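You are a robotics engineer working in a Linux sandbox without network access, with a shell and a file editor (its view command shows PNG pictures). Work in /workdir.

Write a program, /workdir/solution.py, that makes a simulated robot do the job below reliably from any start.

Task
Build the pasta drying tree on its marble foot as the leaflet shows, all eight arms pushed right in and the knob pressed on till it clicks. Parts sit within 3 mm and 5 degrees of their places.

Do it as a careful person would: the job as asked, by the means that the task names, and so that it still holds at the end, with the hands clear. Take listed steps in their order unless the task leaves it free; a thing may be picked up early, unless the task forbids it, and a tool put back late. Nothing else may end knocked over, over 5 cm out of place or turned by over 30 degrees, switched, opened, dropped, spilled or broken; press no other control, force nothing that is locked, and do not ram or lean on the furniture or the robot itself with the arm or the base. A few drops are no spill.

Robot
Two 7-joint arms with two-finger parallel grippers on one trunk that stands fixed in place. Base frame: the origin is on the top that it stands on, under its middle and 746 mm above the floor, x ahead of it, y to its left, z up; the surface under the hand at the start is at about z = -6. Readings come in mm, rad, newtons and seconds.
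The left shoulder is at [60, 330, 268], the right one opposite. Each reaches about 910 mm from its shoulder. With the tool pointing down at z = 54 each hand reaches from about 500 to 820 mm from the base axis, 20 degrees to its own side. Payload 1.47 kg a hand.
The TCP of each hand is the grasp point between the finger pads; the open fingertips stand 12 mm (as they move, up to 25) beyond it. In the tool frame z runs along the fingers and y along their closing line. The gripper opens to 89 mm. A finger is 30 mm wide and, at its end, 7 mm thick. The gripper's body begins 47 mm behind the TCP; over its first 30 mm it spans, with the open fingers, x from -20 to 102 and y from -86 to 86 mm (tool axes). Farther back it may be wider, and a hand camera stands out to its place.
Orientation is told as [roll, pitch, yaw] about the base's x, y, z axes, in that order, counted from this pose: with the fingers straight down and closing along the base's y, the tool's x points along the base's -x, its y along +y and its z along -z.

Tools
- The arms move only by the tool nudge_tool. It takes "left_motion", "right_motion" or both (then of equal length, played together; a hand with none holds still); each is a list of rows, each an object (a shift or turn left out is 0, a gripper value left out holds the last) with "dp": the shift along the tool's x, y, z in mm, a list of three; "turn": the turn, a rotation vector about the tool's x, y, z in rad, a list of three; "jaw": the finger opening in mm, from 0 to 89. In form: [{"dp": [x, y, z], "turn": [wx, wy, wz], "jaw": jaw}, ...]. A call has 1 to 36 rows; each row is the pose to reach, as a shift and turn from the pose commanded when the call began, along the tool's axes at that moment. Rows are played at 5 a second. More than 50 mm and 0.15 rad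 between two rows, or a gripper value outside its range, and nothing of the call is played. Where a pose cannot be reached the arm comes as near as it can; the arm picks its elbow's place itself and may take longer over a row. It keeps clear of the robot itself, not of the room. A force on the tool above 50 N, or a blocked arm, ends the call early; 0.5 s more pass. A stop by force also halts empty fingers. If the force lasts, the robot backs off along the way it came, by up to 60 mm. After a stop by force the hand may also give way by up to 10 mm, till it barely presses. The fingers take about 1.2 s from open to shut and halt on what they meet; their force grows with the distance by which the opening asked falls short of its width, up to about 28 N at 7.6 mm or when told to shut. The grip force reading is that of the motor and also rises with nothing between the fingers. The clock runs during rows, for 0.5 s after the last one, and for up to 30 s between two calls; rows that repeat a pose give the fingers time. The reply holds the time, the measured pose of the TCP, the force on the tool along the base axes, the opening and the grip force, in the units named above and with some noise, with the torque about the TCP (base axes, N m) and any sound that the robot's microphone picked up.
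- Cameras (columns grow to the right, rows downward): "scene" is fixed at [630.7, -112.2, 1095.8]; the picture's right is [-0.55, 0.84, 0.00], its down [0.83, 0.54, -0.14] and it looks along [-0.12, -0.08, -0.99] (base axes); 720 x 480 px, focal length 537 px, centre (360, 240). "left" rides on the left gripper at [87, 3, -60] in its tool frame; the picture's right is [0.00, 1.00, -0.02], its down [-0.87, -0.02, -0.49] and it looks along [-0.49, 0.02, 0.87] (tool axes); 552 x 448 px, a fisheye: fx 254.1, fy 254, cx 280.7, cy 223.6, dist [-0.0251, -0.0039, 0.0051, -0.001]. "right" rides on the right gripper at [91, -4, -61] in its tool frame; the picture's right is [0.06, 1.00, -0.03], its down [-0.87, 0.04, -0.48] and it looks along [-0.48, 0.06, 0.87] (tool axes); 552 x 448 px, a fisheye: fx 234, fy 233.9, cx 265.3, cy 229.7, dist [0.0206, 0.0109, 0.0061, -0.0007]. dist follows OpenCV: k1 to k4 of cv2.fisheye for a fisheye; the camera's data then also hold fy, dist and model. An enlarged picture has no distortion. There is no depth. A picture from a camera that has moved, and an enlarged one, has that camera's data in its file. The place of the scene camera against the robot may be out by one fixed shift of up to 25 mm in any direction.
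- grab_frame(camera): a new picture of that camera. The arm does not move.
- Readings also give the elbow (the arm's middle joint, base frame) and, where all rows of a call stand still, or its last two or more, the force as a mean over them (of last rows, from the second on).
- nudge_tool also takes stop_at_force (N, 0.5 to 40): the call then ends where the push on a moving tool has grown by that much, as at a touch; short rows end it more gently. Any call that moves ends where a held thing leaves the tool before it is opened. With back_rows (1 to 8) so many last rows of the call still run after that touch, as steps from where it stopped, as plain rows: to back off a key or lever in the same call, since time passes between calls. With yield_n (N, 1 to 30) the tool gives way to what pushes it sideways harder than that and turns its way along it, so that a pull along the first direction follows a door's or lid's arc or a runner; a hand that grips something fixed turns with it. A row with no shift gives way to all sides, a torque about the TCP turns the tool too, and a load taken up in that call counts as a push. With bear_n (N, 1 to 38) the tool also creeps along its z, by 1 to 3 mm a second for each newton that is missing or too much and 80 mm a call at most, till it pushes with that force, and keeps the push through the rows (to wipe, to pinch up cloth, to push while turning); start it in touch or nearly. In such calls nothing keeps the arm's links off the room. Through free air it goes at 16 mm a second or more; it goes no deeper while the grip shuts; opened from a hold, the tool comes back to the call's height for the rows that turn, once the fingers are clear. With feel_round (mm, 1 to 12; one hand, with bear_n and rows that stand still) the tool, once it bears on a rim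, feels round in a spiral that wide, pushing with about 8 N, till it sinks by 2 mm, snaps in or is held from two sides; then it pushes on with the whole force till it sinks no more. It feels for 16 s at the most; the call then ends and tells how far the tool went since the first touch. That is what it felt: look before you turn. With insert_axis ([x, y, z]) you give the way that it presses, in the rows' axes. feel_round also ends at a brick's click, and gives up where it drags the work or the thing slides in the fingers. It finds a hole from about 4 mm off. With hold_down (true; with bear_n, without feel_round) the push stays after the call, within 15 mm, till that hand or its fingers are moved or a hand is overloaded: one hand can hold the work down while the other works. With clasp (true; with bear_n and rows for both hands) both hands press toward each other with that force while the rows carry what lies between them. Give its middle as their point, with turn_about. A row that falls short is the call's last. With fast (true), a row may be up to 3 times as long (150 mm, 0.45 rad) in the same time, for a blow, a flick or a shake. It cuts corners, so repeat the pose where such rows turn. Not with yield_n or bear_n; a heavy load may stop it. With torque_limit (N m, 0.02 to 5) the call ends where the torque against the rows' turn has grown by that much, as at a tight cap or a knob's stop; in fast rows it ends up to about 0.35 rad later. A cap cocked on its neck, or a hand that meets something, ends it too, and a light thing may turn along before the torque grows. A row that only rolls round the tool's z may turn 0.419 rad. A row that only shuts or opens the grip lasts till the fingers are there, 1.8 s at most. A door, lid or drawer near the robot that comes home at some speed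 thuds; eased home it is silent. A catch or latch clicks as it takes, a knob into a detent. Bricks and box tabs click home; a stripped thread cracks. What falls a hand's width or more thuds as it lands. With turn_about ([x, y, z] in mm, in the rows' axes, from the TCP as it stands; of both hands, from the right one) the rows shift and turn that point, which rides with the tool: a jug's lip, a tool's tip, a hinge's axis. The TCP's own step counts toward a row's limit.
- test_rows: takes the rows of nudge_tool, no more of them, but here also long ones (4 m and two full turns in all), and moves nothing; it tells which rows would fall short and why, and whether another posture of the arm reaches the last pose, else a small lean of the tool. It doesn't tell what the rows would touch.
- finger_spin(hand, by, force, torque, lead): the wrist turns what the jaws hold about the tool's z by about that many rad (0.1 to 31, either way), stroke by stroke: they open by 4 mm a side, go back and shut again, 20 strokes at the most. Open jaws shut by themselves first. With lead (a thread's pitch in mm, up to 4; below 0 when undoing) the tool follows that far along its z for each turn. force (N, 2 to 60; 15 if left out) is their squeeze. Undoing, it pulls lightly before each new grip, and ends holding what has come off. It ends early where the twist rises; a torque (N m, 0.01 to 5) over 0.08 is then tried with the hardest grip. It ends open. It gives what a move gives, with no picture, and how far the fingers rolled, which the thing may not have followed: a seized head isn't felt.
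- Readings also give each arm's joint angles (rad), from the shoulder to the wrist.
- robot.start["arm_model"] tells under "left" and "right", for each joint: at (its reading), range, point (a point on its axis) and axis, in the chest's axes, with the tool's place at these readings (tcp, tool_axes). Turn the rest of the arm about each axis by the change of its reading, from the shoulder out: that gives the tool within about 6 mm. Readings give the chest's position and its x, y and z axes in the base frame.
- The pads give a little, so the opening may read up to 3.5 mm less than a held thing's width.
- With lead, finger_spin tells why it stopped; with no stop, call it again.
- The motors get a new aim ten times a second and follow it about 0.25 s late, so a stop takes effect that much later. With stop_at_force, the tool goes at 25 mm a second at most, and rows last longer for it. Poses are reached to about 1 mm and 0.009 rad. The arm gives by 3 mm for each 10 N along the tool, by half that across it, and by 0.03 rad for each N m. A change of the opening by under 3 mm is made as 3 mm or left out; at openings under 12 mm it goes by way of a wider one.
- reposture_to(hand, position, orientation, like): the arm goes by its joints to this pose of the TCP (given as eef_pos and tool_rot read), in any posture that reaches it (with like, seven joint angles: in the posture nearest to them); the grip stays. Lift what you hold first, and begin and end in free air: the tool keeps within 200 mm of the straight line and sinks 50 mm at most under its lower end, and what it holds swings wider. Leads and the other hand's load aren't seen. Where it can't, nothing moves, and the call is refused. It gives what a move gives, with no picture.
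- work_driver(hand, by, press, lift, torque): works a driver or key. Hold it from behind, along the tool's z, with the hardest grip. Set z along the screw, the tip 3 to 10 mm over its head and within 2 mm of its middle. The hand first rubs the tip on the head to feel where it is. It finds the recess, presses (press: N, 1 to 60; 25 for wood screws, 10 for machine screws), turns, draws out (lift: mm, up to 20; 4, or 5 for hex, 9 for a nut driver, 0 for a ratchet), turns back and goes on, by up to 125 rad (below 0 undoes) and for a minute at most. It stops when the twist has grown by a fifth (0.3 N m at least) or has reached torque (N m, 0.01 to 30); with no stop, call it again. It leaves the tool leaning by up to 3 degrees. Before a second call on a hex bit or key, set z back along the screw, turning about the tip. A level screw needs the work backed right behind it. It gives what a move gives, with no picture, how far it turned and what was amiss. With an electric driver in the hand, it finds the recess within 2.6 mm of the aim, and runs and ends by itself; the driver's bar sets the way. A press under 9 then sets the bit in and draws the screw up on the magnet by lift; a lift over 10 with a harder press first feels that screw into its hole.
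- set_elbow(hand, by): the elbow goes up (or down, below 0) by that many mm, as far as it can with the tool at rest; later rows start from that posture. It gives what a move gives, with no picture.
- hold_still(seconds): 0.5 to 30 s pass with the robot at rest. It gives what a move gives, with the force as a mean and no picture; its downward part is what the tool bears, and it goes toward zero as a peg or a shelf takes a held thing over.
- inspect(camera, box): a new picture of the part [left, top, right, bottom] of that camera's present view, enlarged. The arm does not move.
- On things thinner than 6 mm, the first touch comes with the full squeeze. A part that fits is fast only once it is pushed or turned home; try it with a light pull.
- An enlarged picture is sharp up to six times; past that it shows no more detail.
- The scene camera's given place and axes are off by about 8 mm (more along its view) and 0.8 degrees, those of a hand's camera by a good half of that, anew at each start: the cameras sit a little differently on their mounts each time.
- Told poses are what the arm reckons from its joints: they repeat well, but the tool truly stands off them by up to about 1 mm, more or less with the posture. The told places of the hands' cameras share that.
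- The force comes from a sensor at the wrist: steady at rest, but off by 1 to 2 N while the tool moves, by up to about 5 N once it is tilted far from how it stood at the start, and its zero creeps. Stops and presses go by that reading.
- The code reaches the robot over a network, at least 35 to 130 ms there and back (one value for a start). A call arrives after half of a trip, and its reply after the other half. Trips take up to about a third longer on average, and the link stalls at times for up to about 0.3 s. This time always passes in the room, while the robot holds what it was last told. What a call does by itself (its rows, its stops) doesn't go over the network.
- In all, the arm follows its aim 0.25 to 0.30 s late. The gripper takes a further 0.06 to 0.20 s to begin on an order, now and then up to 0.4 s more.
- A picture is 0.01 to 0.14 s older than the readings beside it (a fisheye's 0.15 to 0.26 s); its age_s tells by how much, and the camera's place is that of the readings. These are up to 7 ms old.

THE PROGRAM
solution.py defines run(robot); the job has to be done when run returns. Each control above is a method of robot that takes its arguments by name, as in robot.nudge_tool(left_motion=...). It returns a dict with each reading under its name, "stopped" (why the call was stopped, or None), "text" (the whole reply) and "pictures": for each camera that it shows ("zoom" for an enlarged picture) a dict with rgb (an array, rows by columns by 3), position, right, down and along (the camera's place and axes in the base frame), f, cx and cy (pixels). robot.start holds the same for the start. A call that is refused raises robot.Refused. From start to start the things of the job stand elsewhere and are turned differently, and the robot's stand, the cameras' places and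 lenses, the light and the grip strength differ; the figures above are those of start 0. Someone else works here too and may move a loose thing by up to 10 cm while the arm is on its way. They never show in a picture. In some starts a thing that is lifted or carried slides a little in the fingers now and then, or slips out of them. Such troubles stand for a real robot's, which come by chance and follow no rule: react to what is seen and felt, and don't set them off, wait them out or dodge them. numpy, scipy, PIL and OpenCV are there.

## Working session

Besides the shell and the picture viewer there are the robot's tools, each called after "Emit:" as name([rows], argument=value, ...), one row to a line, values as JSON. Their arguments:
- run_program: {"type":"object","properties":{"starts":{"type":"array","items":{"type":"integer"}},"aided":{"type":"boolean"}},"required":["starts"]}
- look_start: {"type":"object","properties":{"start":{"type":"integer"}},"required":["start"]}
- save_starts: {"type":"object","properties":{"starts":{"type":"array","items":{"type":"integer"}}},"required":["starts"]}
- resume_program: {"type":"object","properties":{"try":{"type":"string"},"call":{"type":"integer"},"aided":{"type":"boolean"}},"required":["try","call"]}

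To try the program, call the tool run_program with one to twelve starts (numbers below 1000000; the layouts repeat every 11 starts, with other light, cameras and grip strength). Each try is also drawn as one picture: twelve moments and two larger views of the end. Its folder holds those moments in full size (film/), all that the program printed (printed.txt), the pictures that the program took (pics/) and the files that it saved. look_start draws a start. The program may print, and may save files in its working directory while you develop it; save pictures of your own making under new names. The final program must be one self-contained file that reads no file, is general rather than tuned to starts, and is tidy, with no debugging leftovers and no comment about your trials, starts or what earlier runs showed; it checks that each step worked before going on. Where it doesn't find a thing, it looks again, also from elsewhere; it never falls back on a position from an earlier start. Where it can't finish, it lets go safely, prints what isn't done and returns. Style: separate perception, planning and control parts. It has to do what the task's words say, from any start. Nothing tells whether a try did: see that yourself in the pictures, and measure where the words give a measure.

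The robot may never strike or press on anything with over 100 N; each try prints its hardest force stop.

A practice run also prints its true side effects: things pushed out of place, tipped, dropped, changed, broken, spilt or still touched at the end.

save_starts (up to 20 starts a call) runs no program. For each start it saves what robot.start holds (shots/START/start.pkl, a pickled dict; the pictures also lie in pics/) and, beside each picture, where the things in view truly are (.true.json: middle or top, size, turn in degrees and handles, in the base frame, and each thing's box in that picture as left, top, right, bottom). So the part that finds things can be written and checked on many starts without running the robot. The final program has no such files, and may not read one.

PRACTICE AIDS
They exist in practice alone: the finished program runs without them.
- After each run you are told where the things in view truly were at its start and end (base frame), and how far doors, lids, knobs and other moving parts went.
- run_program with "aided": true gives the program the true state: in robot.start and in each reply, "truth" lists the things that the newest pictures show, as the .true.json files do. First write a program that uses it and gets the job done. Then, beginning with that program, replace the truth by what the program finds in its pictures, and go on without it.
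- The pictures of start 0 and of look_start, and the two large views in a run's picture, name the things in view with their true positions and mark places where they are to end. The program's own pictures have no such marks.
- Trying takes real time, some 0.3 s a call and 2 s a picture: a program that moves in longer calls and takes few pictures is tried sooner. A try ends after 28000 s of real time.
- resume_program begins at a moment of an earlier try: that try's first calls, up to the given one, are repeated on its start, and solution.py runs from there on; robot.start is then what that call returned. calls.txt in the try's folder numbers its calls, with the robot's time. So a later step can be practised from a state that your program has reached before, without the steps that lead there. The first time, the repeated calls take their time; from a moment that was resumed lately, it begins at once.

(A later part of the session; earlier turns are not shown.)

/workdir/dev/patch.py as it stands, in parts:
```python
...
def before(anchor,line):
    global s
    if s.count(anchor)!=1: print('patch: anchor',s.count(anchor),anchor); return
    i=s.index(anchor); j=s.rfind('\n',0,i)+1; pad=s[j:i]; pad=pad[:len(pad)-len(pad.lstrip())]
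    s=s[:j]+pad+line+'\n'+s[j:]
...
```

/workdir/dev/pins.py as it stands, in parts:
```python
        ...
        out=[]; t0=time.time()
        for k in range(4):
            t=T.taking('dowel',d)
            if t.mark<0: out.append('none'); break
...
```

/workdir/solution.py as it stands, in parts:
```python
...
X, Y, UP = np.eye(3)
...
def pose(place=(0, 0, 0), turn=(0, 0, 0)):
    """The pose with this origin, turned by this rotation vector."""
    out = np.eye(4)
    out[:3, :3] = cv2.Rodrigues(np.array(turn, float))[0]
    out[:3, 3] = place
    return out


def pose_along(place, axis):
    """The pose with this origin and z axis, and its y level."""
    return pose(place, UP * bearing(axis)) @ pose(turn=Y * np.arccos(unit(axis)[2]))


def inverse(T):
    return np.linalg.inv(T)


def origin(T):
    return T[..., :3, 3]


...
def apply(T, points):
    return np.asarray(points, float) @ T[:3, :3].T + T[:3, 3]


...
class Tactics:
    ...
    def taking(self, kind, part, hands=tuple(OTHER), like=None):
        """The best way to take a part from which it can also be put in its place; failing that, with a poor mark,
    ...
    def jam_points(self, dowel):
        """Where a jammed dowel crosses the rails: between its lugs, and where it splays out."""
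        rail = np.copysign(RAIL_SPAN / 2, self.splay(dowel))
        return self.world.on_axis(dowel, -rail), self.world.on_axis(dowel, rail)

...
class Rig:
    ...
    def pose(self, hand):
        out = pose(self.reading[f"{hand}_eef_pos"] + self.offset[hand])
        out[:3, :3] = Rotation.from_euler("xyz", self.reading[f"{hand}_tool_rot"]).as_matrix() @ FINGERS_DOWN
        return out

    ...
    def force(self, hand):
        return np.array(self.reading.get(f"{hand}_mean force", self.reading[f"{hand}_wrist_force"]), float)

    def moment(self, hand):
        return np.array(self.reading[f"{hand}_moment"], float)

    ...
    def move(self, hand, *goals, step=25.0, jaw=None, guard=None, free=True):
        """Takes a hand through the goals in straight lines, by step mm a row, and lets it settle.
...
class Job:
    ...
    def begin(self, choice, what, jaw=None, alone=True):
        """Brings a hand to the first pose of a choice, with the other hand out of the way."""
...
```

```bash
cd /workdir && export OMP_NUM_THREADS=1 OPENBLAS_NUM_THREADS=1 && sed -i "s/t=T.taking('dowel',d)/t=T.taking('dowel',d,[T.next_arm()[1]])/; s/for k in range(4):/for k in range(2):/" dev/pins.py && (timeout 570 python3 dev/pins.py 10 5 > /tmp/o10.txt & timeout 550 python3 dev/pins2.py 10 0 60 | grep -A2 '^left' | head -40 > /tmp/o1.txt; wait; cat /tmp/o10.txt /tmp/o1.txt); cat dev/patch.py | head -80
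```

```text
L 10 s0.96 t17 574 l 117/117 g33 7/10 pin[101, 72] 0/-16 c0.0 lev6 | r 102/102 g82 13/10 pin[3, 26] -43/16 c0.0 lev3
L 10 s0.95 t14 579 l 119/119 g32 7/10 pin[100, 72] 0/-16 c0.0 lev6 | r 102/102 g81 12/18 pin[3, 27] -43/16 c0.0 lev3
L 10 s0.97 t15 572 l 116/116 g33 7/10 pin[102, 71] 0/-16 c0.0 lev6 | r 102/102 g82 13/10 pin[3, 25] -43/16 c0.0 lev3
L 10 s1.01 t10 494 l 116/116 g34 7/10 pin[100, 111] 0/-16 c0.0 lev7 | r 101/101 g86 12/18 pin[3, 26] -43/16 c0.0 lev3
L 10 s0.97 t18 550 l 116/116 g33 7/10 pin[102, 72] 0/-16 c0.0 lev6 | r 101/101 g83 13/10 pin[3, 26] -43/16 c0.0 lev3
left 119 g33 7/10 az15 119 rest gap 169
      117 [101.  76.] 0/-16 az24 lev6 True 0.0 apart 0.56 [-0.   0.1  0.   2.   0.3  1.2 -0.6]
      116 [101.  76.] 0/0 az-65 lev6 True 0.0 apart 0.61 [0.1 0.  0.  2.1 0.  1.  1.3]
--
left 112 g33 7/18 az14 166 rest gap 189
      118 [101.  76.] 0/0 az-65 lev6 True 0.0 apart 0.61 [0.1 0.  0.  2.1 0.  1.  1.3]
      118 [101.  76.] 0/-16 az24 lev6 True 0.0 apart 0.56 [-0.   0.1  0.   2.   0.3  1.2 -0.6]
--
left 105 g73 7/0 az-163 47 rest gap 118
      133 [101.  76.] -43/-16 az9 lev26 True 0.2 apart 1.11 [-0.1 -0.3  0.   2.7  1.4  0.6 -1.7]
      131 [ 95. 116.] -24/-16 az17 lev11 True 0.0 apart 0.71 [-0.2 -0.1  0.   2.4  0.7  0.8 -1.1]
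--
left 105 g33 6/26 az13 197 rest gap 204
      118 [101.  76.] 0/0 az-65 lev6 True 0.0 apart 0.61 [0.1 0.  0.  2.1 0.  1.  1.3]
      117 [101.  76.] 0/-16 az24 lev6 True 0.0 apart 0.56 [-0.   0.1  0.   2.   0.3  1.2 -0.6]
--
left 105 g83 7/0 az-163 43 rest gap 116
      135 [ 95. 116.] -24/-16 az17 lev13 True 0.0 apart 0.71 [-0.2 -0.1  0.   2.4  0.7  0.8 -1.1]
      132 [ 95. 116.] 14/16 az-159 lev13 True 0.0 apart 0.82 [-0.2  0.   0.   2.2  0.5  0.9  2.3]
--
left 103 g23 7/10 az15 128 rest gap 174
      111 [ 95. 116.] 0/0 az24 lev4 True 0.0 apart 0.52 [ 0.1  0.1  0.   2.1  0.   1.  -0.4]
      111 [101.  76.] 0/0 az-65 lev4 True 0.0 apart 0.61 [0.1 0.  0.  2.1 0.  1.  1.3]
--
left 92 g39 19/18 az10 166 rest gap 209
      123 [101.  76.] 0/0 az-65 lev8 True 0.0 apart 0.61 [0.1 0.  0.  2.1 0.  1.  1.3]
      123 [101.  76.] 0/-16 az24 lev8 True 0.0 apart 0.56 [-0.   0.1  0.   2.   0.3  1.2 -0.6]
--
left 89 g23 7/18 az14 158 rest gap 193
      111 [ 95. 116.] 0/0 az24 lev4 True 0.0 apart 0.52 [ 0.1  0.1  0.   2.1  0.   1.  -0.4]
      111 [101.  76.] 0/0 az-65 lev4 True 0.0 apart 0.61 [0.1 0.  0.  2.1 0.  1.  1.3]
--
left 84 g24 13/10 az14 137 rest gap 184
      112 [ 95. 116.] 0/0 az24 lev4 True 0.0 apart 0.52 [ 0.1  0.1  0.   2.1  0.   1.  -0.4]
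      112 [101.  76.] 0/0 az-65 lev4 True 0.0 apart 0.61 [0.1 0.  0.  2.1 0.  1.  1.3]
--
left 82 g106 0/0 az-163 43 rest gap 110
      134 [ 95. 116.] -24/-16 az17 lev16 True 0.0 apart 0.71 [-0.2 -0.1  0.   2.4  0.7  0.8 -1.1]
      133 [ 95. 116.] 14/-16 az28 lev16 True 0.0 apart 0.89 [-0.   0.4  0.   1.5  0.1  1.5 -0.5]
# adds debugging lines to a dev build
s=open('/workdir/solution.py').read()
def before(anchor,line):
    global s
    if s.count(anchor)!=1: print('patch: anchor',s.count(anchor),anchor); return
    i=s.index(anchor); j=s.rfind('\n',0,i)+1; pad=s[j:i]; pad=pad[:len(pad)-len(pad.lstrip())]
    s=s[:j]+pad+line+'\n'+s[j:]
before("if force > 13 or went > 14","print('    feed', np.round([force, went], 1), push - force * out)")
before("if tight[-1] != tight[0]","print('    roll', np.round([roll / DEG, start, depth()], 1), tight[-1])")
before("if np.abs(rolls - tightest).min()","print('    roll tightest', np.degrees([now, tightest, rolls.min(), rolls.max()]))")
before("if short < -6 and force < 3","print('    press', np.round([force, short], 1), sideways, (rig.force(holder) - holder_idle)[2].round(1))")
before("return stops","print('    stops', np.degrees(stops))")
before("if force > (20 if self.knob_clicked","print('    knob', np.round([force, rig.pose(hand)[2, 3] - top[2, 3]], 1), self.knob_clicked)")
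before("return {hole for hole, skew in skews","print('    skews', {hole: round(float(skew / DEG), 1) for hole, skew in skews.items()})")
before("return np.std(tints[0]) < 0.05","self.debug = np.corrcoef(tints)[0, 1], np.std(tints[0])")
before("agree = [fit[0] for fit","self.debug = solved, fits")
open('/workdir/solution.py','w').write(s)
```

```bash
cd /workdir && python3 - <<'E'
s=open('dev/patch.py').read()
s=s.replace("open('/workdir/solution.py','w')",'''before("rig.move(hand, move, step=1.2, free=False)","print('    unhook', hand, rig.force(hand).round(1), rig.moment(hand).round(2), 'pin', (rig.force(helper) - idle).round(1), (origin(rig.pose(helper)) - origin(touch)).round(1))")
before("rig.move(helper, over, clear, step=12)","print('    unhooked', hand, rig.force(hand).round(1), rig.moment(hand).round(2), 'pin', (rig.force(helper) - idle).round(1))")
before("helper = self.begin(choice, \\"hold the rest down\\"","A_, B_ = self.tactics.jam_points(dowel); F_ = inverse(pose_along(A_, B_ - A_)); print('    pinning', round(taking.mark), round(choice.mark), apply(F_ @ taking.poses[2], UP * 18).round(), apply(F_, choice.option).round(), np.degrees(np.arcsin(choice.poses[2][2, :2])).round())")
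open('/workdir/solution.py','w')''')
open('dev/patch.py','w').write(s)
E
./build.sh dev 7 6; cat build.sh; cat rep.sh
```

```text
2508 solution.py
#!/bin/bash
# build.sh final | dev [STEPS] | stub [STEPS]
cd /workdir
cat src/a_geometry.py src/b_perception.py src/c_planning.py src/d_control.py src/e_job.py > solution.py
if [ "$1" != final ]; then python3 dev/patch.py; echo "VERBOSE=True; STEPS=${2:-99}; TRIES=${3:-5}" >> solution.py; cat dev/shim.py >> solution.py; fi
if [ "$1" = stub ]; then cat dev/stub.py >> solution.py; fi
if [ "$1" = dev ]; then cat dev/spy.py >> solution.py; fi
python3 -m py_compile solution.py && wc -l solution.py
#!/bin/bash
for r in "$@"; do echo -n "=== ${r:5}"; grep -a "^## \|^Setback\|^lift\|^  rest False\|GAVE\|Error\|REFUSED" $r/printed.txt | sed 's/^   . REFUSED.*/REFUSED/' | cut -c1-150 | uniq -c | awk '$2=="##"{step=$3"("$5")"; next}{n=$1; $1=""; if(step){printf "\n %s",step; step=""}; printf " |%s%s",$0,(n>1?" x"n:"")}END{print ""}' | sed 's/Setback: //g; s/\.0\b//g'; done
```

Emit:
run_program(starts=[65,76,87,67,78,89,64,48], aided=true)

```text
start 65: the program ran to its end; ended at 429 s after 253 calls; force stops 0; side effects: none; picture: runs/058_start65/film.png
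truly, at the start (base frame, mm): marble foot middle [349.0, -126.0, 7.0], turned 162.0 degrees; square post middle [446.0, -14.0, 7.0], turned -92.0 degrees; round head middle [333.0, -391.0, 32.0], turned 139.0 degrees; dowel arm middle [601.0, -298.0, 11.0], turned -155.0 degrees; dowel arm middle [578.0, -265.0, 11.0], turned -155.0 degrees; dowel arm middle [561.0, -228.0, 11.0], turned -155.0 degrees; dowel arm middle [546.0, -183.0, 11.0], turned -163.0 degrees; dowel arm middle [229.0, 46.0, 11.0], turned -163.0 degrees; dowel arm middle [217.0, 85.0, 11.0], turned -163.0 degrees; dowel arm middle [214.0, 126.0, 11.0], turned -163.0 degrees; dowel arm middle [194.0, 162.0, 11.0], turned -163.0 degrees; green knob middle [114.0, -166.0, 8.0], turned -125.0 degrees; leaflet middle [327.0, -605.0, 127.0], turned 142.0 degrees; dowel rest middle [569.0, -246.0, 3.0], turned 115.0 degrees; dowel rest middle [211.0, 104.0, 3.0], turned 107.0 degrees
truly, at the end (base frame, mm): marble foot middle [349.0, -126.0, 7.0], turned 162.0 degrees; square post middle [349.0, -126.0, 87.0], turned -106.0 degrees; round head middle [350.0, -126.0, 191.0], turned 164.0 degrees; dowel arm middle [599.0, -299.0, 11.0], turned -155.0 degrees; dowel arm middle [576.0, -265.0, 11.0], turned -155.0 degrees; dowel arm middle [559.0, -228.0, 11.0], turned -155.0 degrees; dowel arm middle [377.0, -37.0, 197.0], turned -107.0 degrees; dowel arm middle [229.0, 46.0, 11.0], turned -163.0 degrees; dowel arm middle [217.0, 85.0, 11.0], turned -163.0 degrees; dowel arm middle [214.0, 126.0, 11.0], turned -163.0 degrees; dowel arm middle [194.0, 162.0, 11.0], turned -163.0 degrees; green knob middle [114.0, -166.0, 8.0], turned -125.0 degrees; dowel rest middle [211.0, 104.0, 3.0], turned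 107.0 degrees; dowel rest middle [568.0, -247.0, 3.0], turned 115.0 degrees
  0.5  0.8] M [-0.04, -0.02, 0.0] o 0.0  
   . 247 press_dowel nud r 423.3 [ 349.7 -126.   232.2] F [-0.4  0.1 -0. ] M [-0.04, 0.04, 0.0] o 28.3  
   . 248 press_dowel nud l 424.9 [414.3  73.7 260.8] F [-0.3  0.4  0.8] M [-0.05, -0.01, 0.0] o 0.0  
   . 249 let_go nud r 426.6 [ 349.7 -126.   232.1] F [-0.1  0.1 -0.2] M [-0.04, 0.0, -0.01] o 49.6  
   . 250 let_go nud r 428.2 [ 349.1 -126.1  286.8] F [-0.1 -0.1  0.1] M [-0.03, 0.03, 0.0] o 49.6  
                                                                                                                                                                                                                                                                                                                                                                                                                                                                                                                                                                                                                                                                                                                                                                                                                                                                                                                                                                                                                                                                                                                                                                                                                                                                                                                                                                                                                                                                                                                                                                                                                                                                                                                                                                                                                                                                                                                                                 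                                                                                                                               
## end call 250 t 428.2 real 723 cpu 46 filled 1

start 76: the program ran to its end; ended at 350 s after 220 calls; force stops 0; side effects: none; picture: runs/058_start76/film.png
truly, at the start (base frame, mm): marble foot middle [349.0, -126.0, 7.0], turned 162.0 degrees; square post middle [446.0, -14.0, 7.0], turned -92.0 degrees; round head middle [333.0, -391.0, 32.0], turned 139.0 degrees; dowel arm middle [601.0, -298.0, 11.0], turned -155.0 degrees; dowel arm middle [578.0, -265.0, 11.0], turned -155.0 degrees; dowel arm middle [561.0, -228.0, 11.0], turned -155.0 degrees; dowel arm middle [546.0, -183.0, 11.0], turned -163.0 degrees; dowel arm middle [229.0, 46.0, 11.0], turned -163.0 degrees; dowel arm middle [217.0, 85.0, 11.0], turned -163.0 degrees; dowel arm middle [214.0, 126.0, 11.0], turned -163.0 degrees; dowel arm middle [194.0, 162.0, 11.0], turned -163.0 degrees; green knob middle [114.0, -166.0, 8.0], turned -125.0 degrees; leaflet middle [327.0, -605.0, 127.0], turned 142.0 degrees; dowel rest middle [569.0, -246.0, 3.0], turned 115.0 degrees; dowel rest middle [211.0, 104.0, 3.0], turned 107.0 degrees
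truly, at the end (base frame, mm): marble foot middle [349.0, -126.0, 7.0], turned 162.0 degrees; square post middle [350.0, -126.0, 87.0], turned -107.0 degrees; round head middle [350.0, -126.0, 191.0], turned 163.0 degrees; dowel arm middle [599.0, -300.0, 11.0], turned -156.0 degrees; dowel arm middle [576.0, -265.0, 11.0], turned -156.0 degrees; dowel arm middle [560.0, -229.0, 11.0], turned -156.0 degrees; dowel arm middle [379.0, -37.0, 197.0], turned -108.0 degrees; dowel arm middle [229.0, 46.0, 11.0], turned -163.0 degrees; dowel arm middle [217.0, 85.0, 11.0], turned -163.0 degrees; dowel arm middle [214.0, 126.0, 11.0], turned -163.0 degrees; dowel arm middle [194.0, 162.0, 11.0], turned -163.0 degrees; green knob middle [114.0, -166.0, 8.0], turned -125.0 degrees; dowel rest middle [211.0, 104.0, 3.0], turned 107.0 degrees; dowel rest middle [568.0, -247.0, 3.0], turned 114.0 degrees
.9  0.1] M [-0.12, 0.0, 0.02] o 0.0  
   . 214 press_dowel nud r 345.0 [ 349.5 -126.5  232.7] F [-0.3  0.1  0.1] M [-0.07, 0.0, -0.01] o 28.9  
   . 215 press_dowel nud l 346.6 [415.   71.  259.7] F [-0.2  1.1  0.1] M [-0.16, -0.03, 0.0] o 0.0  
   . 216 let_go nud r 348.2 [ 349.5 -126.5  232.7] F [-0.1  0.3  0.1] M [-0.04, -0.02, 0.0] o 49.7  
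   . 217 let_go nud r 349.8 [ 349.6 -126.6  288. ] F [-0.3  0.1  0.3] M [-0.05, -0.02, -0.01] o 49.7  
                                                                                                                                                                                                                                                                                                                                                                                                                                                                                                                                                                                                                                                                                                                                                                                                                                                                                                                                                                                                                                                                                                                                                                                                                                                                                                                                                                                                                                                                                                                                                                                                                                                                                                                                                                                                                                                                                                                                                                                                                                                                                
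## end call 217 t 349.8 real 607 cpu 32 filled 1

start 87: the program ran to its end; ended at 375 s after 222 calls; force stops 0; side effects: none; picture: runs/058_start87/film.png
truly, at the start (base frame, mm): marble foot middle [349.0, -126.0, 7.0], turned 162.0 degrees; square post middle [446.0, -14.0, 7.0], turned -92.0 degrees; round head middle [333.0, -391.0, 32.0], turned 139.0 degrees; dowel arm middle [601.0, -298.0, 11.0], turned -155.0 degrees; dowel arm middle [578.0, -265.0, 11.0], turned -155.0 degrees; dowel arm middle [561.0, -228.0, 11.0], turned -155.0 degrees; dowel arm middle [546.0, -183.0, 11.0], turned -163.0 degrees; dowel arm middle [229.0, 46.0, 11.0], turned -163.0 degrees; dowel arm middle [217.0, 85.0, 11.0], turned -163.0 degrees; dowel arm middle [214.0, 126.0, 11.0], turned -163.0 degrees; dowel arm middle [194.0, 162.0, 11.0], turned -163.0 degrees; green knob middle [114.0, -166.0, 8.0], turned -125.0 degrees; leaflet middle [327.0, -605.0, 127.0], turned 142.0 degrees; dowel rest middle [211.0, 104.0, 3.0], turned 107.0 degrees; dowel rest middle [569.0, -246.0, 3.0], turned 115.0 degrees
truly, at the end (base frame, mm): marble foot middle [349.0, -126.0, 7.0], turned 162.0 degrees; square post middle [350.0, -126.0, 87.0], turned -107.0 degrees; round head middle [350.0, -126.0, 191.0], turned 164.0 degrees; dowel arm middle [598.0, -300.0, 11.0], turned -155.0 degrees; dowel arm middle [575.0, -266.0, 11.0], turned -155.0 degrees; dowel arm middle [558.0, -229.0, 11.0], turned -155.0 degrees; dowel arm middle [377.0, -36.0, 197.0], turned -107.0 degrees; dowel arm middle [229.0, 46.0, 11.0], turned -163.0 degrees; dowel arm middle [217.0, 85.0, 11.0], turned -163.0 degrees; dowel arm middle [214.0, 126.0, 11.0],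 turned -163.0 degrees; dowel arm middle [194.0, 162.0, 11.0], turned -163.0 degrees; green knob middle [114.0, -166.0, 8.0], turned -125.0 degrees; dowel rest middle [211.0, 104.0, 3.0], turned 107.0 degrees; dowel rest middle [566.0, -248.0, 3.0], turned 115.0 degrees
-0.1 -0.2 -0.1] M [0.05, -0.01, 0.0] o 0.0  
   . 216 press_dowel nud r 369.6 [ 350.4 -125.4  232.6] F [-1.3 -1.   1.6] M [0.01, 0.05, 0.0] o 28.8  
   . 217 press_dowel nud l 371.0 [413.3  74.3 258.9] F [-0.3 -0.2  0.1] M [0.04, -0.02, 0.0] o 0.0  
   . 218 let_go nud r 372.7 [ 350.2 -125.7  232.3] F [-0.6 -0.7 -0. ] M [0.11, -0.06, 0.0] o 49.5  
   . 219 let_go nud r 374.3 [ 350.  -125.8  287.1] F [-0.8 -0.7 -0.1] M [0.09, -0.09, 0.0] o 49.5  
                                                                                                                                                                                                                                                                                                                                                                                                                                                                                                                                                                                                                                                                                                                                                                                                                                                                                                                                                                                                                                                                                                                                                                                                                                                                                                                                                                                                                                                                                                                                                                                                                                                                                                                                               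                                                                                                                                                                                                                                                                                                                                 
## end call 219 t 374.3 real 637 cpu 39 filled 1

start 67: the program ran to its end; ended at 651 s after 385 calls; force stops 0; side effects: none; picture: runs/058_start67/film.png
truly, at the start (base frame, mm): marble foot middle [394.0, -92.0, 4.0], turned -12.0 degrees; square post middle [498.0, 45.0, 4.0], turned 29.0 degrees; round head middle [555.0, -356.0, 28.0], turned 164.0 degrees; dowel arm middle [758.0, -275.0, 5.0], turned -145.0 degrees; dowel arm middle [736.0, -242.0, 8.0], turned -145.0 degrees; dowel arm middle [713.0, -209.0, 8.0], turned -145.0 degrees; dowel arm middle [690.0, -176.0, 5.0], turned -145.0 degrees; dowel arm middle [237.0, 22.0, 8.0], turned -127.0 degrees; dowel arm middle [198.0, 47.0, 8.0], turned -120.0 degrees; dowel arm middle [163.0, 67.0, 8.0], turned -120.0 degrees; dowel arm middle [127.0, 87.0, 8.0], turned -120.0 degrees; green knob middle [289.0, -32.0, 5.0], turned 138.0 degrees; leaflet middle [449.0, -616.0, 123.0], turned 140.0 degrees; dowel rest middle [720.0, -227.0, 0.0], turned 102.0 degrees; dowel rest middle [180.0, 57.0, 0.0], turned 150.0 degrees
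truly, at the end (base frame, mm): marble foot middle [394.0, -92.0, 4.0], turned -12.0 degrees; square post middle [394.0, -92.0, 83.0], turned -102.0 degrees; round head middle [394.0, -93.0, 188.0], turned -13.0 degrees; dowel arm middle [758.0, -275.0, 5.0], turned -145.0 degrees; dowel arm middle [736.0, -242.0, 8.0], turned -145.0 degrees; dowel arm middle [713.0, -209.0, 8.0], turned -145.0 degrees; dowel arm middle [690.0, -176.0, 5.0], turned -145.0 degrees; dowel arm middle [374.0, -184.0, 194.0], turned 79.0 degrees; dowel arm middle [196.0, 50.0, 8.0], turned -119.0 degrees; dowel arm middle [161.0, 69.0, 8.0], turned -119.0 degrees; dowel arm middle [125.0, 89.0, 8.0], turned -119.0 degrees; green knob middle [541.0, -362.0, 5.0], turned 18.0 degrees; leaflet middle [449.0, -616.0, 123.0], turned 140.0 degrees; dowel rest middle [178.0, 60.0, 0.0], turned 151.0 degrees
-0.7  0.4  1.5] M [-0.02, -0.05, 0.0] o 28.3  
   . 379 press_dowel nud r 646.3 [ 350.7 -296.4  205.4] F [ 0.2 -0.3 -0.1] M [0.01, 0.05, 0.02] o 0.0  
   . 380 press_dowel nud r 647.9 [ 350.9 -296.5  255.8] F [-0.   0.  -0.1] M [0.01, 0.03, 0.01] o 0.0  
   . 381 let_go nud l 649.5 [393.8 -92.4 228.1] F [-0.5  0.2  1. ] M [-0.03, -0.08, 0.0] o 49.6  
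   . 382 let_go nud l 651.0 [393.9 -92.2 283.1] F [-0.4  0.2  0.9] M [0.0, -0.06, 0.0] o 49.6  
                                                                                                                                                                                                                                                                                                                                                                                                                                                                                                                                                                                                                                                                                                                                                                                                                                                                                                                                                                                                                                                                                                                                                                                                                                                                                                                                                                                                                                                                                                                                                                                                                                                                                                                                                                                                                                                                                                                                                                                                                                                                                
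## end call 382 t 651.0 real 1029 cpu 79 filled 1

start 78: the program ran to its end; ended at 405 s after 245 calls; force stops 0; side effects: none; picture: runs/058_start78/film.png
truly, at the start (base frame, mm): marble foot middle [394.0, -92.0, 4.0], turned -12.0 degrees; square post middle [498.0, 45.0, 4.0], turned 29.0 degrees; round head middle [555.0, -356.0, 28.0], turned 164.0 degrees; dowel arm middle [758.0, -275.0, 5.0], turned -145.0 degrees; dowel arm middle [736.0, -242.0, 8.0], turned -145.0 degrees; dowel arm middle [713.0, -209.0, 8.0], turned -145.0 degrees; dowel arm middle [690.0, -176.0, 5.0], turned -145.0 degrees; dowel arm middle [237.0, 22.0, 8.0], turned -127.0 degrees; dowel arm middle [198.0, 47.0, 8.0], turned -120.0 degrees; dowel arm middle [163.0, 67.0, 8.0], turned -120.0 degrees; dowel arm middle [127.0, 87.0, 8.0], turned -120.0 degrees; green knob middle [289.0, -32.0, 5.0], turned 138.0 degrees; leaflet middle [449.0, -616.0, 123.0], turned 140.0 degrees; dowel rest middle [720.0, -227.0, 0.0], turned 102.0 degrees; dowel rest middle [180.0, 57.0, 0.0], turned 150.0 degrees
truly, at the end (base frame, mm): marble foot middle [394.0, -92.0, 4.0], turned -12.0 degrees; square post middle [394.0, -92.0, 83.0], turned -102.0 degrees; round head middle [394.0, -92.0, 188.0], turned -101.0 degrees; dowel arm middle [758.0, -275.0, 5.0], turned -145.0 degrees; dowel arm middle [736.0, -242.0, 8.0], turned -145.0 degrees; dowel arm middle [713.0, -209.0, 8.0], turned -145.0 degrees; dowel arm middle [690.0, -176.0, 5.0], turned -145.0 degrees; dowel arm middle [377.0, -184.0, 195.0], turned 80.0 degrees; dowel arm middle [198.0, 49.0, 8.0], turned -118.0 degrees; dowel arm middle [162.0, 68.0, 8.0], turned -118.0 degrees;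 dowel arm middle [127.0, 87.0, 8.0], turned -118.0 degrees; green knob middle [598.0, -325.0, 5.0], turned 17.0 degrees; leaflet middle [449.0, -616.0, 123.0], turned 140.0 degrees; dowel rest middle [180.0, 58.0, 0.0], turned 152.0 degrees
0.8 -0.4  1.4] M [0.03, 0.03, -0.01] o 28.9  
   . 239 press_dowel nud r 399.7 [ 354.5 -298.   205.9] F [-0.2  0.2  0.6] M [0.0, -0.04, 0.0] o 0.0  
   . 240 press_dowel nud r 401.3 [ 354.9 -298.3  255.9] F [-0.2  0.2  0.8] M [-0.03, 0.0, 0.0] o 0.0  
   . 241 let_go nud l 402.9 [393.  -93.3 229.1] F [-0.5 -0.4  0.4] M [0.09, -0.06, -0.01] o 49.6  
   . 242 let_go nud l 404.5 [393.  -93.4 284.4] F [-0.4 -0.3  0.2] M [0.09, -0.05, -0.01] o 49.6  
                                                                                                                                                                                                                                                                                                                                                                                                                                                                                                                                                                                                                                                                                                                                                                                                                                                                                                                                                                                                                                                                                                                                                                                                                                                                                                                                                                                                                                                                                                                                                                                                                                                                                                                                                                            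                                                                                                                                                                                                                                                                                                    
## end call 242 t 404.5 real 723 cpu 42 filled 1

start 89: the program ran to its end; ended at 428 s after 248 calls; force stops 0; side effects: none; picture: runs/058_start89/film.png
truly, at the start (base frame, mm): marble foot middle [394.0, -92.0, 4.0], turned -12.0 degrees; square post middle [498.0, 45.0, 4.0], turned 29.0 degrees; round head middle [555.0, -356.0, 28.0], turned 164.0 degrees; dowel arm middle [758.0, -275.0, 5.0], turned -145.0 degrees; dowel arm middle [736.0, -242.0, 8.0], turned -145.0 degrees; dowel arm middle [713.0, -209.0, 8.0], turned -145.0 degrees; dowel arm middle [690.0, -176.0, 5.0], turned -145.0 degrees; dowel arm middle [237.0, 22.0, 8.0], turned -127.0 degrees; dowel arm middle [198.0, 47.0, 8.0], turned -120.0 degrees; dowel arm middle [163.0, 67.0, 8.0], turned -120.0 degrees; dowel arm middle [127.0, 87.0, 8.0], turned -120.0 degrees; green knob middle [289.0, -32.0, 5.0], turned 138.0 degrees; leaflet middle [449.0, -616.0, 123.0], turned 140.0 degrees; dowel rest middle [180.0, 57.0, 0.0], turned 150.0 degrees; dowel rest middle [720.0, -227.0, 0.0], turned 102.0 degrees
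truly, at the end (base frame, mm): marble foot middle [394.0, -92.0, 4.0], turned -12.0 degrees; square post middle [394.0, -92.0, 83.0], turned -102.0 degrees; round head middle [393.0, -92.0, 188.0], turned -102.0 degrees; dowel arm middle [758.0, -275.0, 5.0], turned -145.0 degrees; dowel arm middle [736.0, -242.0, 8.0], turned -145.0 degrees; dowel arm middle [713.0, -209.0, 8.0], turned -145.0 degrees; dowel arm middle [690.0, -176.0, 5.0], turned -145.0 degrees; dowel arm middle [413.0, 0.0, 192.0], turned 78.0 degrees; dowel arm middle [194.0, 45.0, 8.0], turned -121.0 degrees; dowel arm middle [160.0, 66.0, 8.0], turned -121.0 degrees; dowel arm middle [125.0, 86.0, 8.0], turned -121.0 degrees; green knob middle [605.0, -326.0, 5.0], turned 17.0 degrees; dowel rest middle [177.0, 55.0, 0.0], turned 149.0 degrees
8 205.7] F [ 0.6  0.  -1.2] M [0.05, 0.1, 0.02] o 0.0  
   . 242 press_dowel nud r 422.5 [393.4 -92.1 227.7] F [ 0.2 -0.  -0.5] M [-0.04, 0.04, 0.0] o 28.8  
   . 243 press_dowel nud l 423.9 [433.4 113.8 255.4] F [ 0.4 -0.  -1. ] M [0.04, 0.08, 0.01] o 0.0  
   . 244 let_go nud r 425.5 [393.4 -92.2 227.4] F [ 0.2  0.  -0.5] M [0.0, 0.03, 0.0] o 49.6  
   . 245 let_go nud r 427.9 [393.4 -91.  282.4] F [ 0.3 -0.3 -0.3] M [0.03, 0.04, 0.0] o 49.6  
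                                                                                                                                                                                                                                                                                                                                                                                                                                                                                                                                                                                                                                                                                                                                                                                                                                                                                                                                                                                                                                                                                                                                                                                                                                                                                                                                                                                                                                                                                                                                                                                                                                                                                                                                                                                                                                                                                                                                                                                                                                                                                
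## end call 245 t 427.9 real 733 cpu 47 filled 1

start 64: the program ran to its end; ended at 310 s after 208 calls; force stops 0; side effects: none; picture: runs/058_start64/film.png
truly, at the start (base frame, mm): marble foot middle [295.0, -41.0, 5.0], turned 132.0 degrees; square post middle [425.0, 112.0, 5.0], turned 41.0 degrees; round head middle [463.0, -261.0, 32.0], turned -115.0 degrees; dowel arm middle [701.0, -190.0, 10.0], turned -138.0 degrees; dowel arm middle [671.0, -158.0, 10.0], turned -138.0 degrees; dowel arm middle [642.0, -125.0, 10.0], turned -138.0 degrees; dowel arm middle [612.0, -92.0, 10.0], turned -138.0 degrees; dowel arm middle [235.0, 181.0, 10.0], turned -172.0 degrees; dowel arm middle [229.0, 224.0, 10.0], turned -172.0 degrees; dowel arm middle [222.0, 268.0, 10.0], turned -172.0 degrees; dowel arm middle [210.0, 336.0, 5.0], turned -163.0 degrees; green knob middle [112.0, 37.0, 7.0], turned 105.0 degrees; leaflet middle [342.0, -484.0, 125.0], turned 142.0 degrees; dowel rest middle [656.0, -141.0, 1.0], turned 132.0 degrees; dowel rest middle [225.0, 246.0, 1.0], turned 98.0 degrees
truly, at the end (base frame, mm): marble foot middle [295.0, -41.0, 5.0], turned 132.0 degrees; square post middle [295.0, -41.0, 92.0], turned -138.0 degrees; round head middle [295.0, -40.0, 206.0], turned -47.0 degrees; dowel arm middle [701.0, -190.0, 10.0], turned -138.0 degrees; dowel arm middle [671.0, -158.0, 10.0], turned -138.0 degrees; dowel arm middle [642.0, -125.0, 10.0], turned -138.0 degrees; dowel arm middle [612.0, -92.0, 10.0], turned -138.0 degrees; dowel arm middle [370.0, 28.0, 213.0], turned -137.0 degrees; dowel arm middle [229.0, 224.0, 10.0], turned -172.0 degrees; dowel arm middle [222.0, 268.0, 10.0], turned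 -172.0 degrees; dowel arm middle [210.0, 336.0, 5.0], turned -163.0 degrees; green knob middle [523.0, -233.0, 7.0], turned 75.0 degrees; dowel rest middle [225.0, 246.0, 1.0], turned 98.0 degrees; dowel rest middle [656.0, -141.0, 1.0], turned 132.0 degrees
.  226.8] F [ 0.1 -0.3  0.3] M [0.06, 0.0, 0.0] o 0.0  
   . 202 press_dowel nud r 304.9 [294.2 -40.2 248.6] F [ 0.2 -0.8  0. ] M [-0.01, 0.07, 0.01] o 31.2  
   . 203 press_dowel nud l 306.3 [462.1 112.8 276.8] F [-0.3 -0.   0.8] M [0.0, 0.02, 0.01] o 0.0  
   . 204 let_go nud r 307.9 [294.3 -40.3 248.5] F [ 0.3 -0.3 -0.3] M [0.07, 0.05, 0.01] o 50.4  
   . 205 let_go nud r 309.5 [294.2 -40.4 303.8] F [ 0.3 -0.2  0.1] M [0.0, 0.1, 0.0] o 50.4  
                                                                                                                                                                                                                                                                                                                                                                                                                                                                                                                                                                                                                                                                                                                                                                                                                                                                                                                                                                                                                                                                                                                                                                                                                                                                                                                                                                                                                                                                                                                                                                                                                                                                                                                                                          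                                                                                                                                                                                                                                                                                                                      
## end call 205 t 309.5 real 521 cpu 31 filled 1

start 48: the program ran to its end; ended at 319 s after 212 calls; force stops 0; side effects: none; picture: runs/058_start48/film.png
truly, at the start (base frame, mm): marble foot middle [171.0, 89.0, 9.0], turned -89.0 degrees; square post middle [335.0, 194.0, 9.0], turned 178.0 degrees; round head middle [32.0, -130.0, 36.0], turned 96.0 degrees; dowel arm middle [236.0, -218.0, 14.0], turned -169.0 degrees; dowel arm middle [228.0, -174.0, 14.0], turned -169.0 degrees; dowel arm middle [219.0, -130.0, 14.0], turned -169.0 degrees; dowel arm middle [211.0, -87.0, 14.0], turned -169.0 degrees; dowel arm middle [223.0, 359.0, 14.0], turned -167.0 degrees; dowel arm middle [213.0, 403.0, 14.0], turned -167.0 degrees; dowel arm middle [203.0, 446.0, 14.0], turned -167.0 degrees; dowel arm middle [188.0, 511.0, 9.0], turned -173.0 degrees; dowel rest middle [208.0, 424.0, 5.0], turned 103.0 degrees
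truly, at the end (base frame, mm): marble foot middle [253.0, 66.0, 9.0], turned -105.0 degrees; square post middle [253.0, 66.0, 97.0], turned 75.0 degrees; round head middle [253.0, 66.0, 212.0], turned 164.0 degrees; dowel arm middle [236.0, -218.0, 14.0], turned -169.0 degrees; dowel arm middle [228.0, -174.0, 14.0], turned -169.0 degrees; dowel arm middle [219.0, -130.0, 14.0], turned -169.0 degrees; dowel arm middle [280.0, 165.0, 218.0], turned 75.0 degrees; dowel arm middle [223.0, 359.0, 14.0], turned -167.0 degrees; dowel arm middle [213.0, 403.0, 14.0], turned -167.0 degrees; dowel arm middle [203.0, 446.0, 14.0], turned -167.0 degrees; dowel arm middle [188.0, 511.0, 9.0], turned -173.0 degrees; green knob middle [-4.0, 190.0, 11.0], turned 62.0 degrees; dowel rest middle [208.0, 424.0, 5.0], turned 103.0 degrees; dowel rest middle [224.0, -152.0, 5.0], turned 101.0 degrees
5 231.8] F [0.5 0.3 0.1] M [-0.04, 0.07, -0.01] o 0.0  
   . 206 press_dowel nud r 313.9 [252.6  65.2 253.8] F [-0.4 -0.1 -0.4] M [-0.03, -0.09, 0.0] o 31.5  
   . 207 press_dowel nud l 315.3 [310.4 285.7 281.6] F [0.2 0.3 0.5] M [-0.04, 0.05, 0.0] o 0.0  
   . 208 let_go nud r 316.9 [252.7  65.4 253.9] F [-0.3 -0.2 -0.7] M [0.04, -0.09, 0.0] o 49.6  
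   . 209 let_go nud r 318.5 [252.3  65.5 309.3] F [-0.5 -0.3 -0.4] M [0.0, -0.08, 0.0] o 49.6  
                                                                                                                                                                                                                                                                                                                                                                                                                                                                                                                                                                                                                                                                                                                                                                                                                                                                                                                                                                                                                                                                                                                                                                                                                                                                                                                                                                                                                                                                                                                                                                                                                                                                                                                                                                                                                                                                                                                                                                                                                                                                                
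## end call 209 t 318.5 real 531 cpu 37 filled 1
```

```bash
cd /workdir && ./build.sh final >/dev/null; cp -r src src_058; ./rep.sh runs/058_*; for r in runs/058_*; do echo $r; grep -a "pinning\|  unhook\|^Setback" $r/printed.txt | cut -c1-150; done
```

```text
=== 058_start48
=== 058_start64
=== 058_start65
 the_post(82) | the fingers shut to 0 mm, which is not the post. | the post is not where it was.
 arm_1(166) | lift [ 546.5 -182.8 11.7] [([569, -246, 3], 115, 0)] [([568, -247, 3], 115, 0)]
=== 058_start67
 the_head(107) | the fingers shut to 0 mm, which is not the head. | the head is not where it was. | the right arm was stopped (stopped (right hand): the held thing left the tool; the commanded pose is now the measured one). | the head slipped out of the fingers.
 arm_1(293) | lift [237.1 21.6 8.1] [([180, 57, 0], 150, 0)] [([178, 60, 0], 151, 0)]
=== 058_start76
 arm_1(135) | lift [ 545.4 -183.9 11.6] [([569, -246, 3], 115, 0)] [([568, -247, 3], 114, 0)]
=== 058_start78
 arm_1(153) | lift [237.2 21.6 8.7] [([180, 57, 0], 150, 0)] [([180, 58, 0], 152, 0)]
=== 058_start87
 arm_1(135) | lift [ 545.7 -183.8 11. ] [([569, -246, 3], 115, 0)] [([566, -248, 3], 115, 0)]
=== 058_start89
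 arm_1(154) | lift [237.3 21.6 7.8] [([180, 57, 0], 150, 0)] [([177, 55, 0], 149, 0)]
runs/058_start48
runs/058_start64
runs/058_start65
Setback: the fingers shut to 0.0 mm, which is not the post.
Setback: the post is not where it was.
    pinning 116 116 [ 1.  0. 33.] [  6. 114.  96.] [  0. -16.]
    unhook left [0.1 0.5 0.5] [ 0. -0.  0.] pin [-7.7 -0.1 24.4] [-0.1 -0.1 -0.7]
    unhook left [ 2.6 -1.1 -1.2] [0.  0.  0.1] pin [-7.8 -0.1 24.5] [-0.1 -0.1 -0.6]
    unhook left [0.1 0.6 0.4] [0. 0. 0.] pin [-7.5 -0.  24.2] [ 0.  -0.1 -0.7]
    unhooked left [0.2 0.1 0.3] [-0. -0.  0.] pin [-7.5 -0.  24.2]
runs/058_start67
Setback: the fingers shut to 0.0 mm, which is not the head.
Setback: the head is not where it was.
Setback: the right arm was stopped (stopped (right hand): the held thing left the tool; the commanded pose is now the measured one).
Setback: the head slipped out of the fingers.
    pinning 124 124 [-0. -0. 82.] [  6. 116.  91.] [43. 16.]
    unhook right [-1.6  0.2 -0.8] [0.1 0.  0.1] pin [-1.9 -1.7 23.7] [1.1 0.  0.9]
    unhook right [-2.5  0.8 -0.4] [0.1 0.1 0.2] pin [-1.9 -1.6 23.8] [1.1 0.  0.9]
    unhook right [-0.3  0.3 -0.4] [-0.  0. -0.] pin [-1.8 -1.6 23.7] [1.1 0.  0.9]
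    unhooked right [-0.3 -0.4 -0.9] [0. 0. 0.] pin [-1.9 -1.6 23.7]
runs/058_start76
    pinning 119 119 [ 1.  0. 33.] [  5. 111.  97.] [0. 0.]
    unhook left [-0.2  0.9  0.4] [-0.1 -0.   0. ] pin [-7.3 -0.4 23.3] [ 0.2 -0.5 -1.6]
    unhook left [ 2.1 -0.5 -1.1] [-0.1 -0.   0.3] pin [-5.1 -0.3 22.1] [ 0.2 -0.5 -1.6]
    unhook left [-0.3  0.8  0.2] [-0.1 -0.1  0. ] pin [-4.8 -0.2 22. ] [ 0.3 -0.4 -1.6]
    unhooked left [-0.2  0.7  0.1] [-0.1  0.   0. ] pin [-4.8 -0.2 21.9]
runs/058_start78
    pinning 122 126 [ 1.  0. 83.] [  6. 117.  91.] [ 21. -32.]
    unhook right [ 0.9 -0.2  0.5] [-0.1  0.  -0. ] pin [-0.8 -0.3 20.5] [ 2.  -0.9  2.5]
    unhook right [ 0.3  2.2 -2.9] [-0.3  0.2 -0.3] pin [-2.4  0.6 24.1] [ 1.1 -0.3  3.2]
    unhook right [ 9.9 -0.4 -2. ] [-0.1 -0.2 -0.8] pin [-3.6  1.1 24.5] [-0.1 -0.1  3.3]
    unhooked right [ 7.4 -0.1 -3.3] [-0.1 -0.2 -0.8] pin [-3.9  1.1 24.5]
runs/058_start87
    pinning 117 117 [ 1.  0. 33.] [  5. 114.  96.] [0. 0.]
    unhook left [-0.   0.4 -0.3] [ 0. -0.  0.] pin [-6.4 -0.1 24. ] [-0.   0.3 -0.4]
    unhook left [ 1.7 -2.2 -1.8] [-0.1 -0.1  0.2] pin [-6.  -0.2 23.8] [-0.   0.3 -0.4]
    unhook left [-0.6  0.1 -0.5] [ 0.  -0.1  0. ] pin [-6.  -0.1 23.8] [-0.   0.3 -0.4]
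    unhooked left [-0.2 -0.1 -0.5] [ 0.  -0.1  0. ] pin [-5.9 -0.  23.9]
runs/058_start89
    pinning 130 130 [-3. -0. 46.] [ 6. 73. 99.] [ 21. -32.]
    unhook left [ 0.5  0.5 -0.7] [0.  0.1 0. ] pin [ 2.4 -1.7 26.9] [4.4 5.1 0.4]
    unhook left [-1.6  1.5 -1.1] [0.  0.1 0.3] pin [ 2.4 -1.7 26.9] [4.4 5.1 0.4]
    unhook left [ 0.6  0.3 -0.9] [0.  0.1 0.1] pin [ 2.5 -1.7 26.9] [4.4 5.1 0.3]
    unhooked left [ 0.6  0.1 -1.1] [0.1 0.1 0.1] pin [ 2.5 -1.7 26.9]
```

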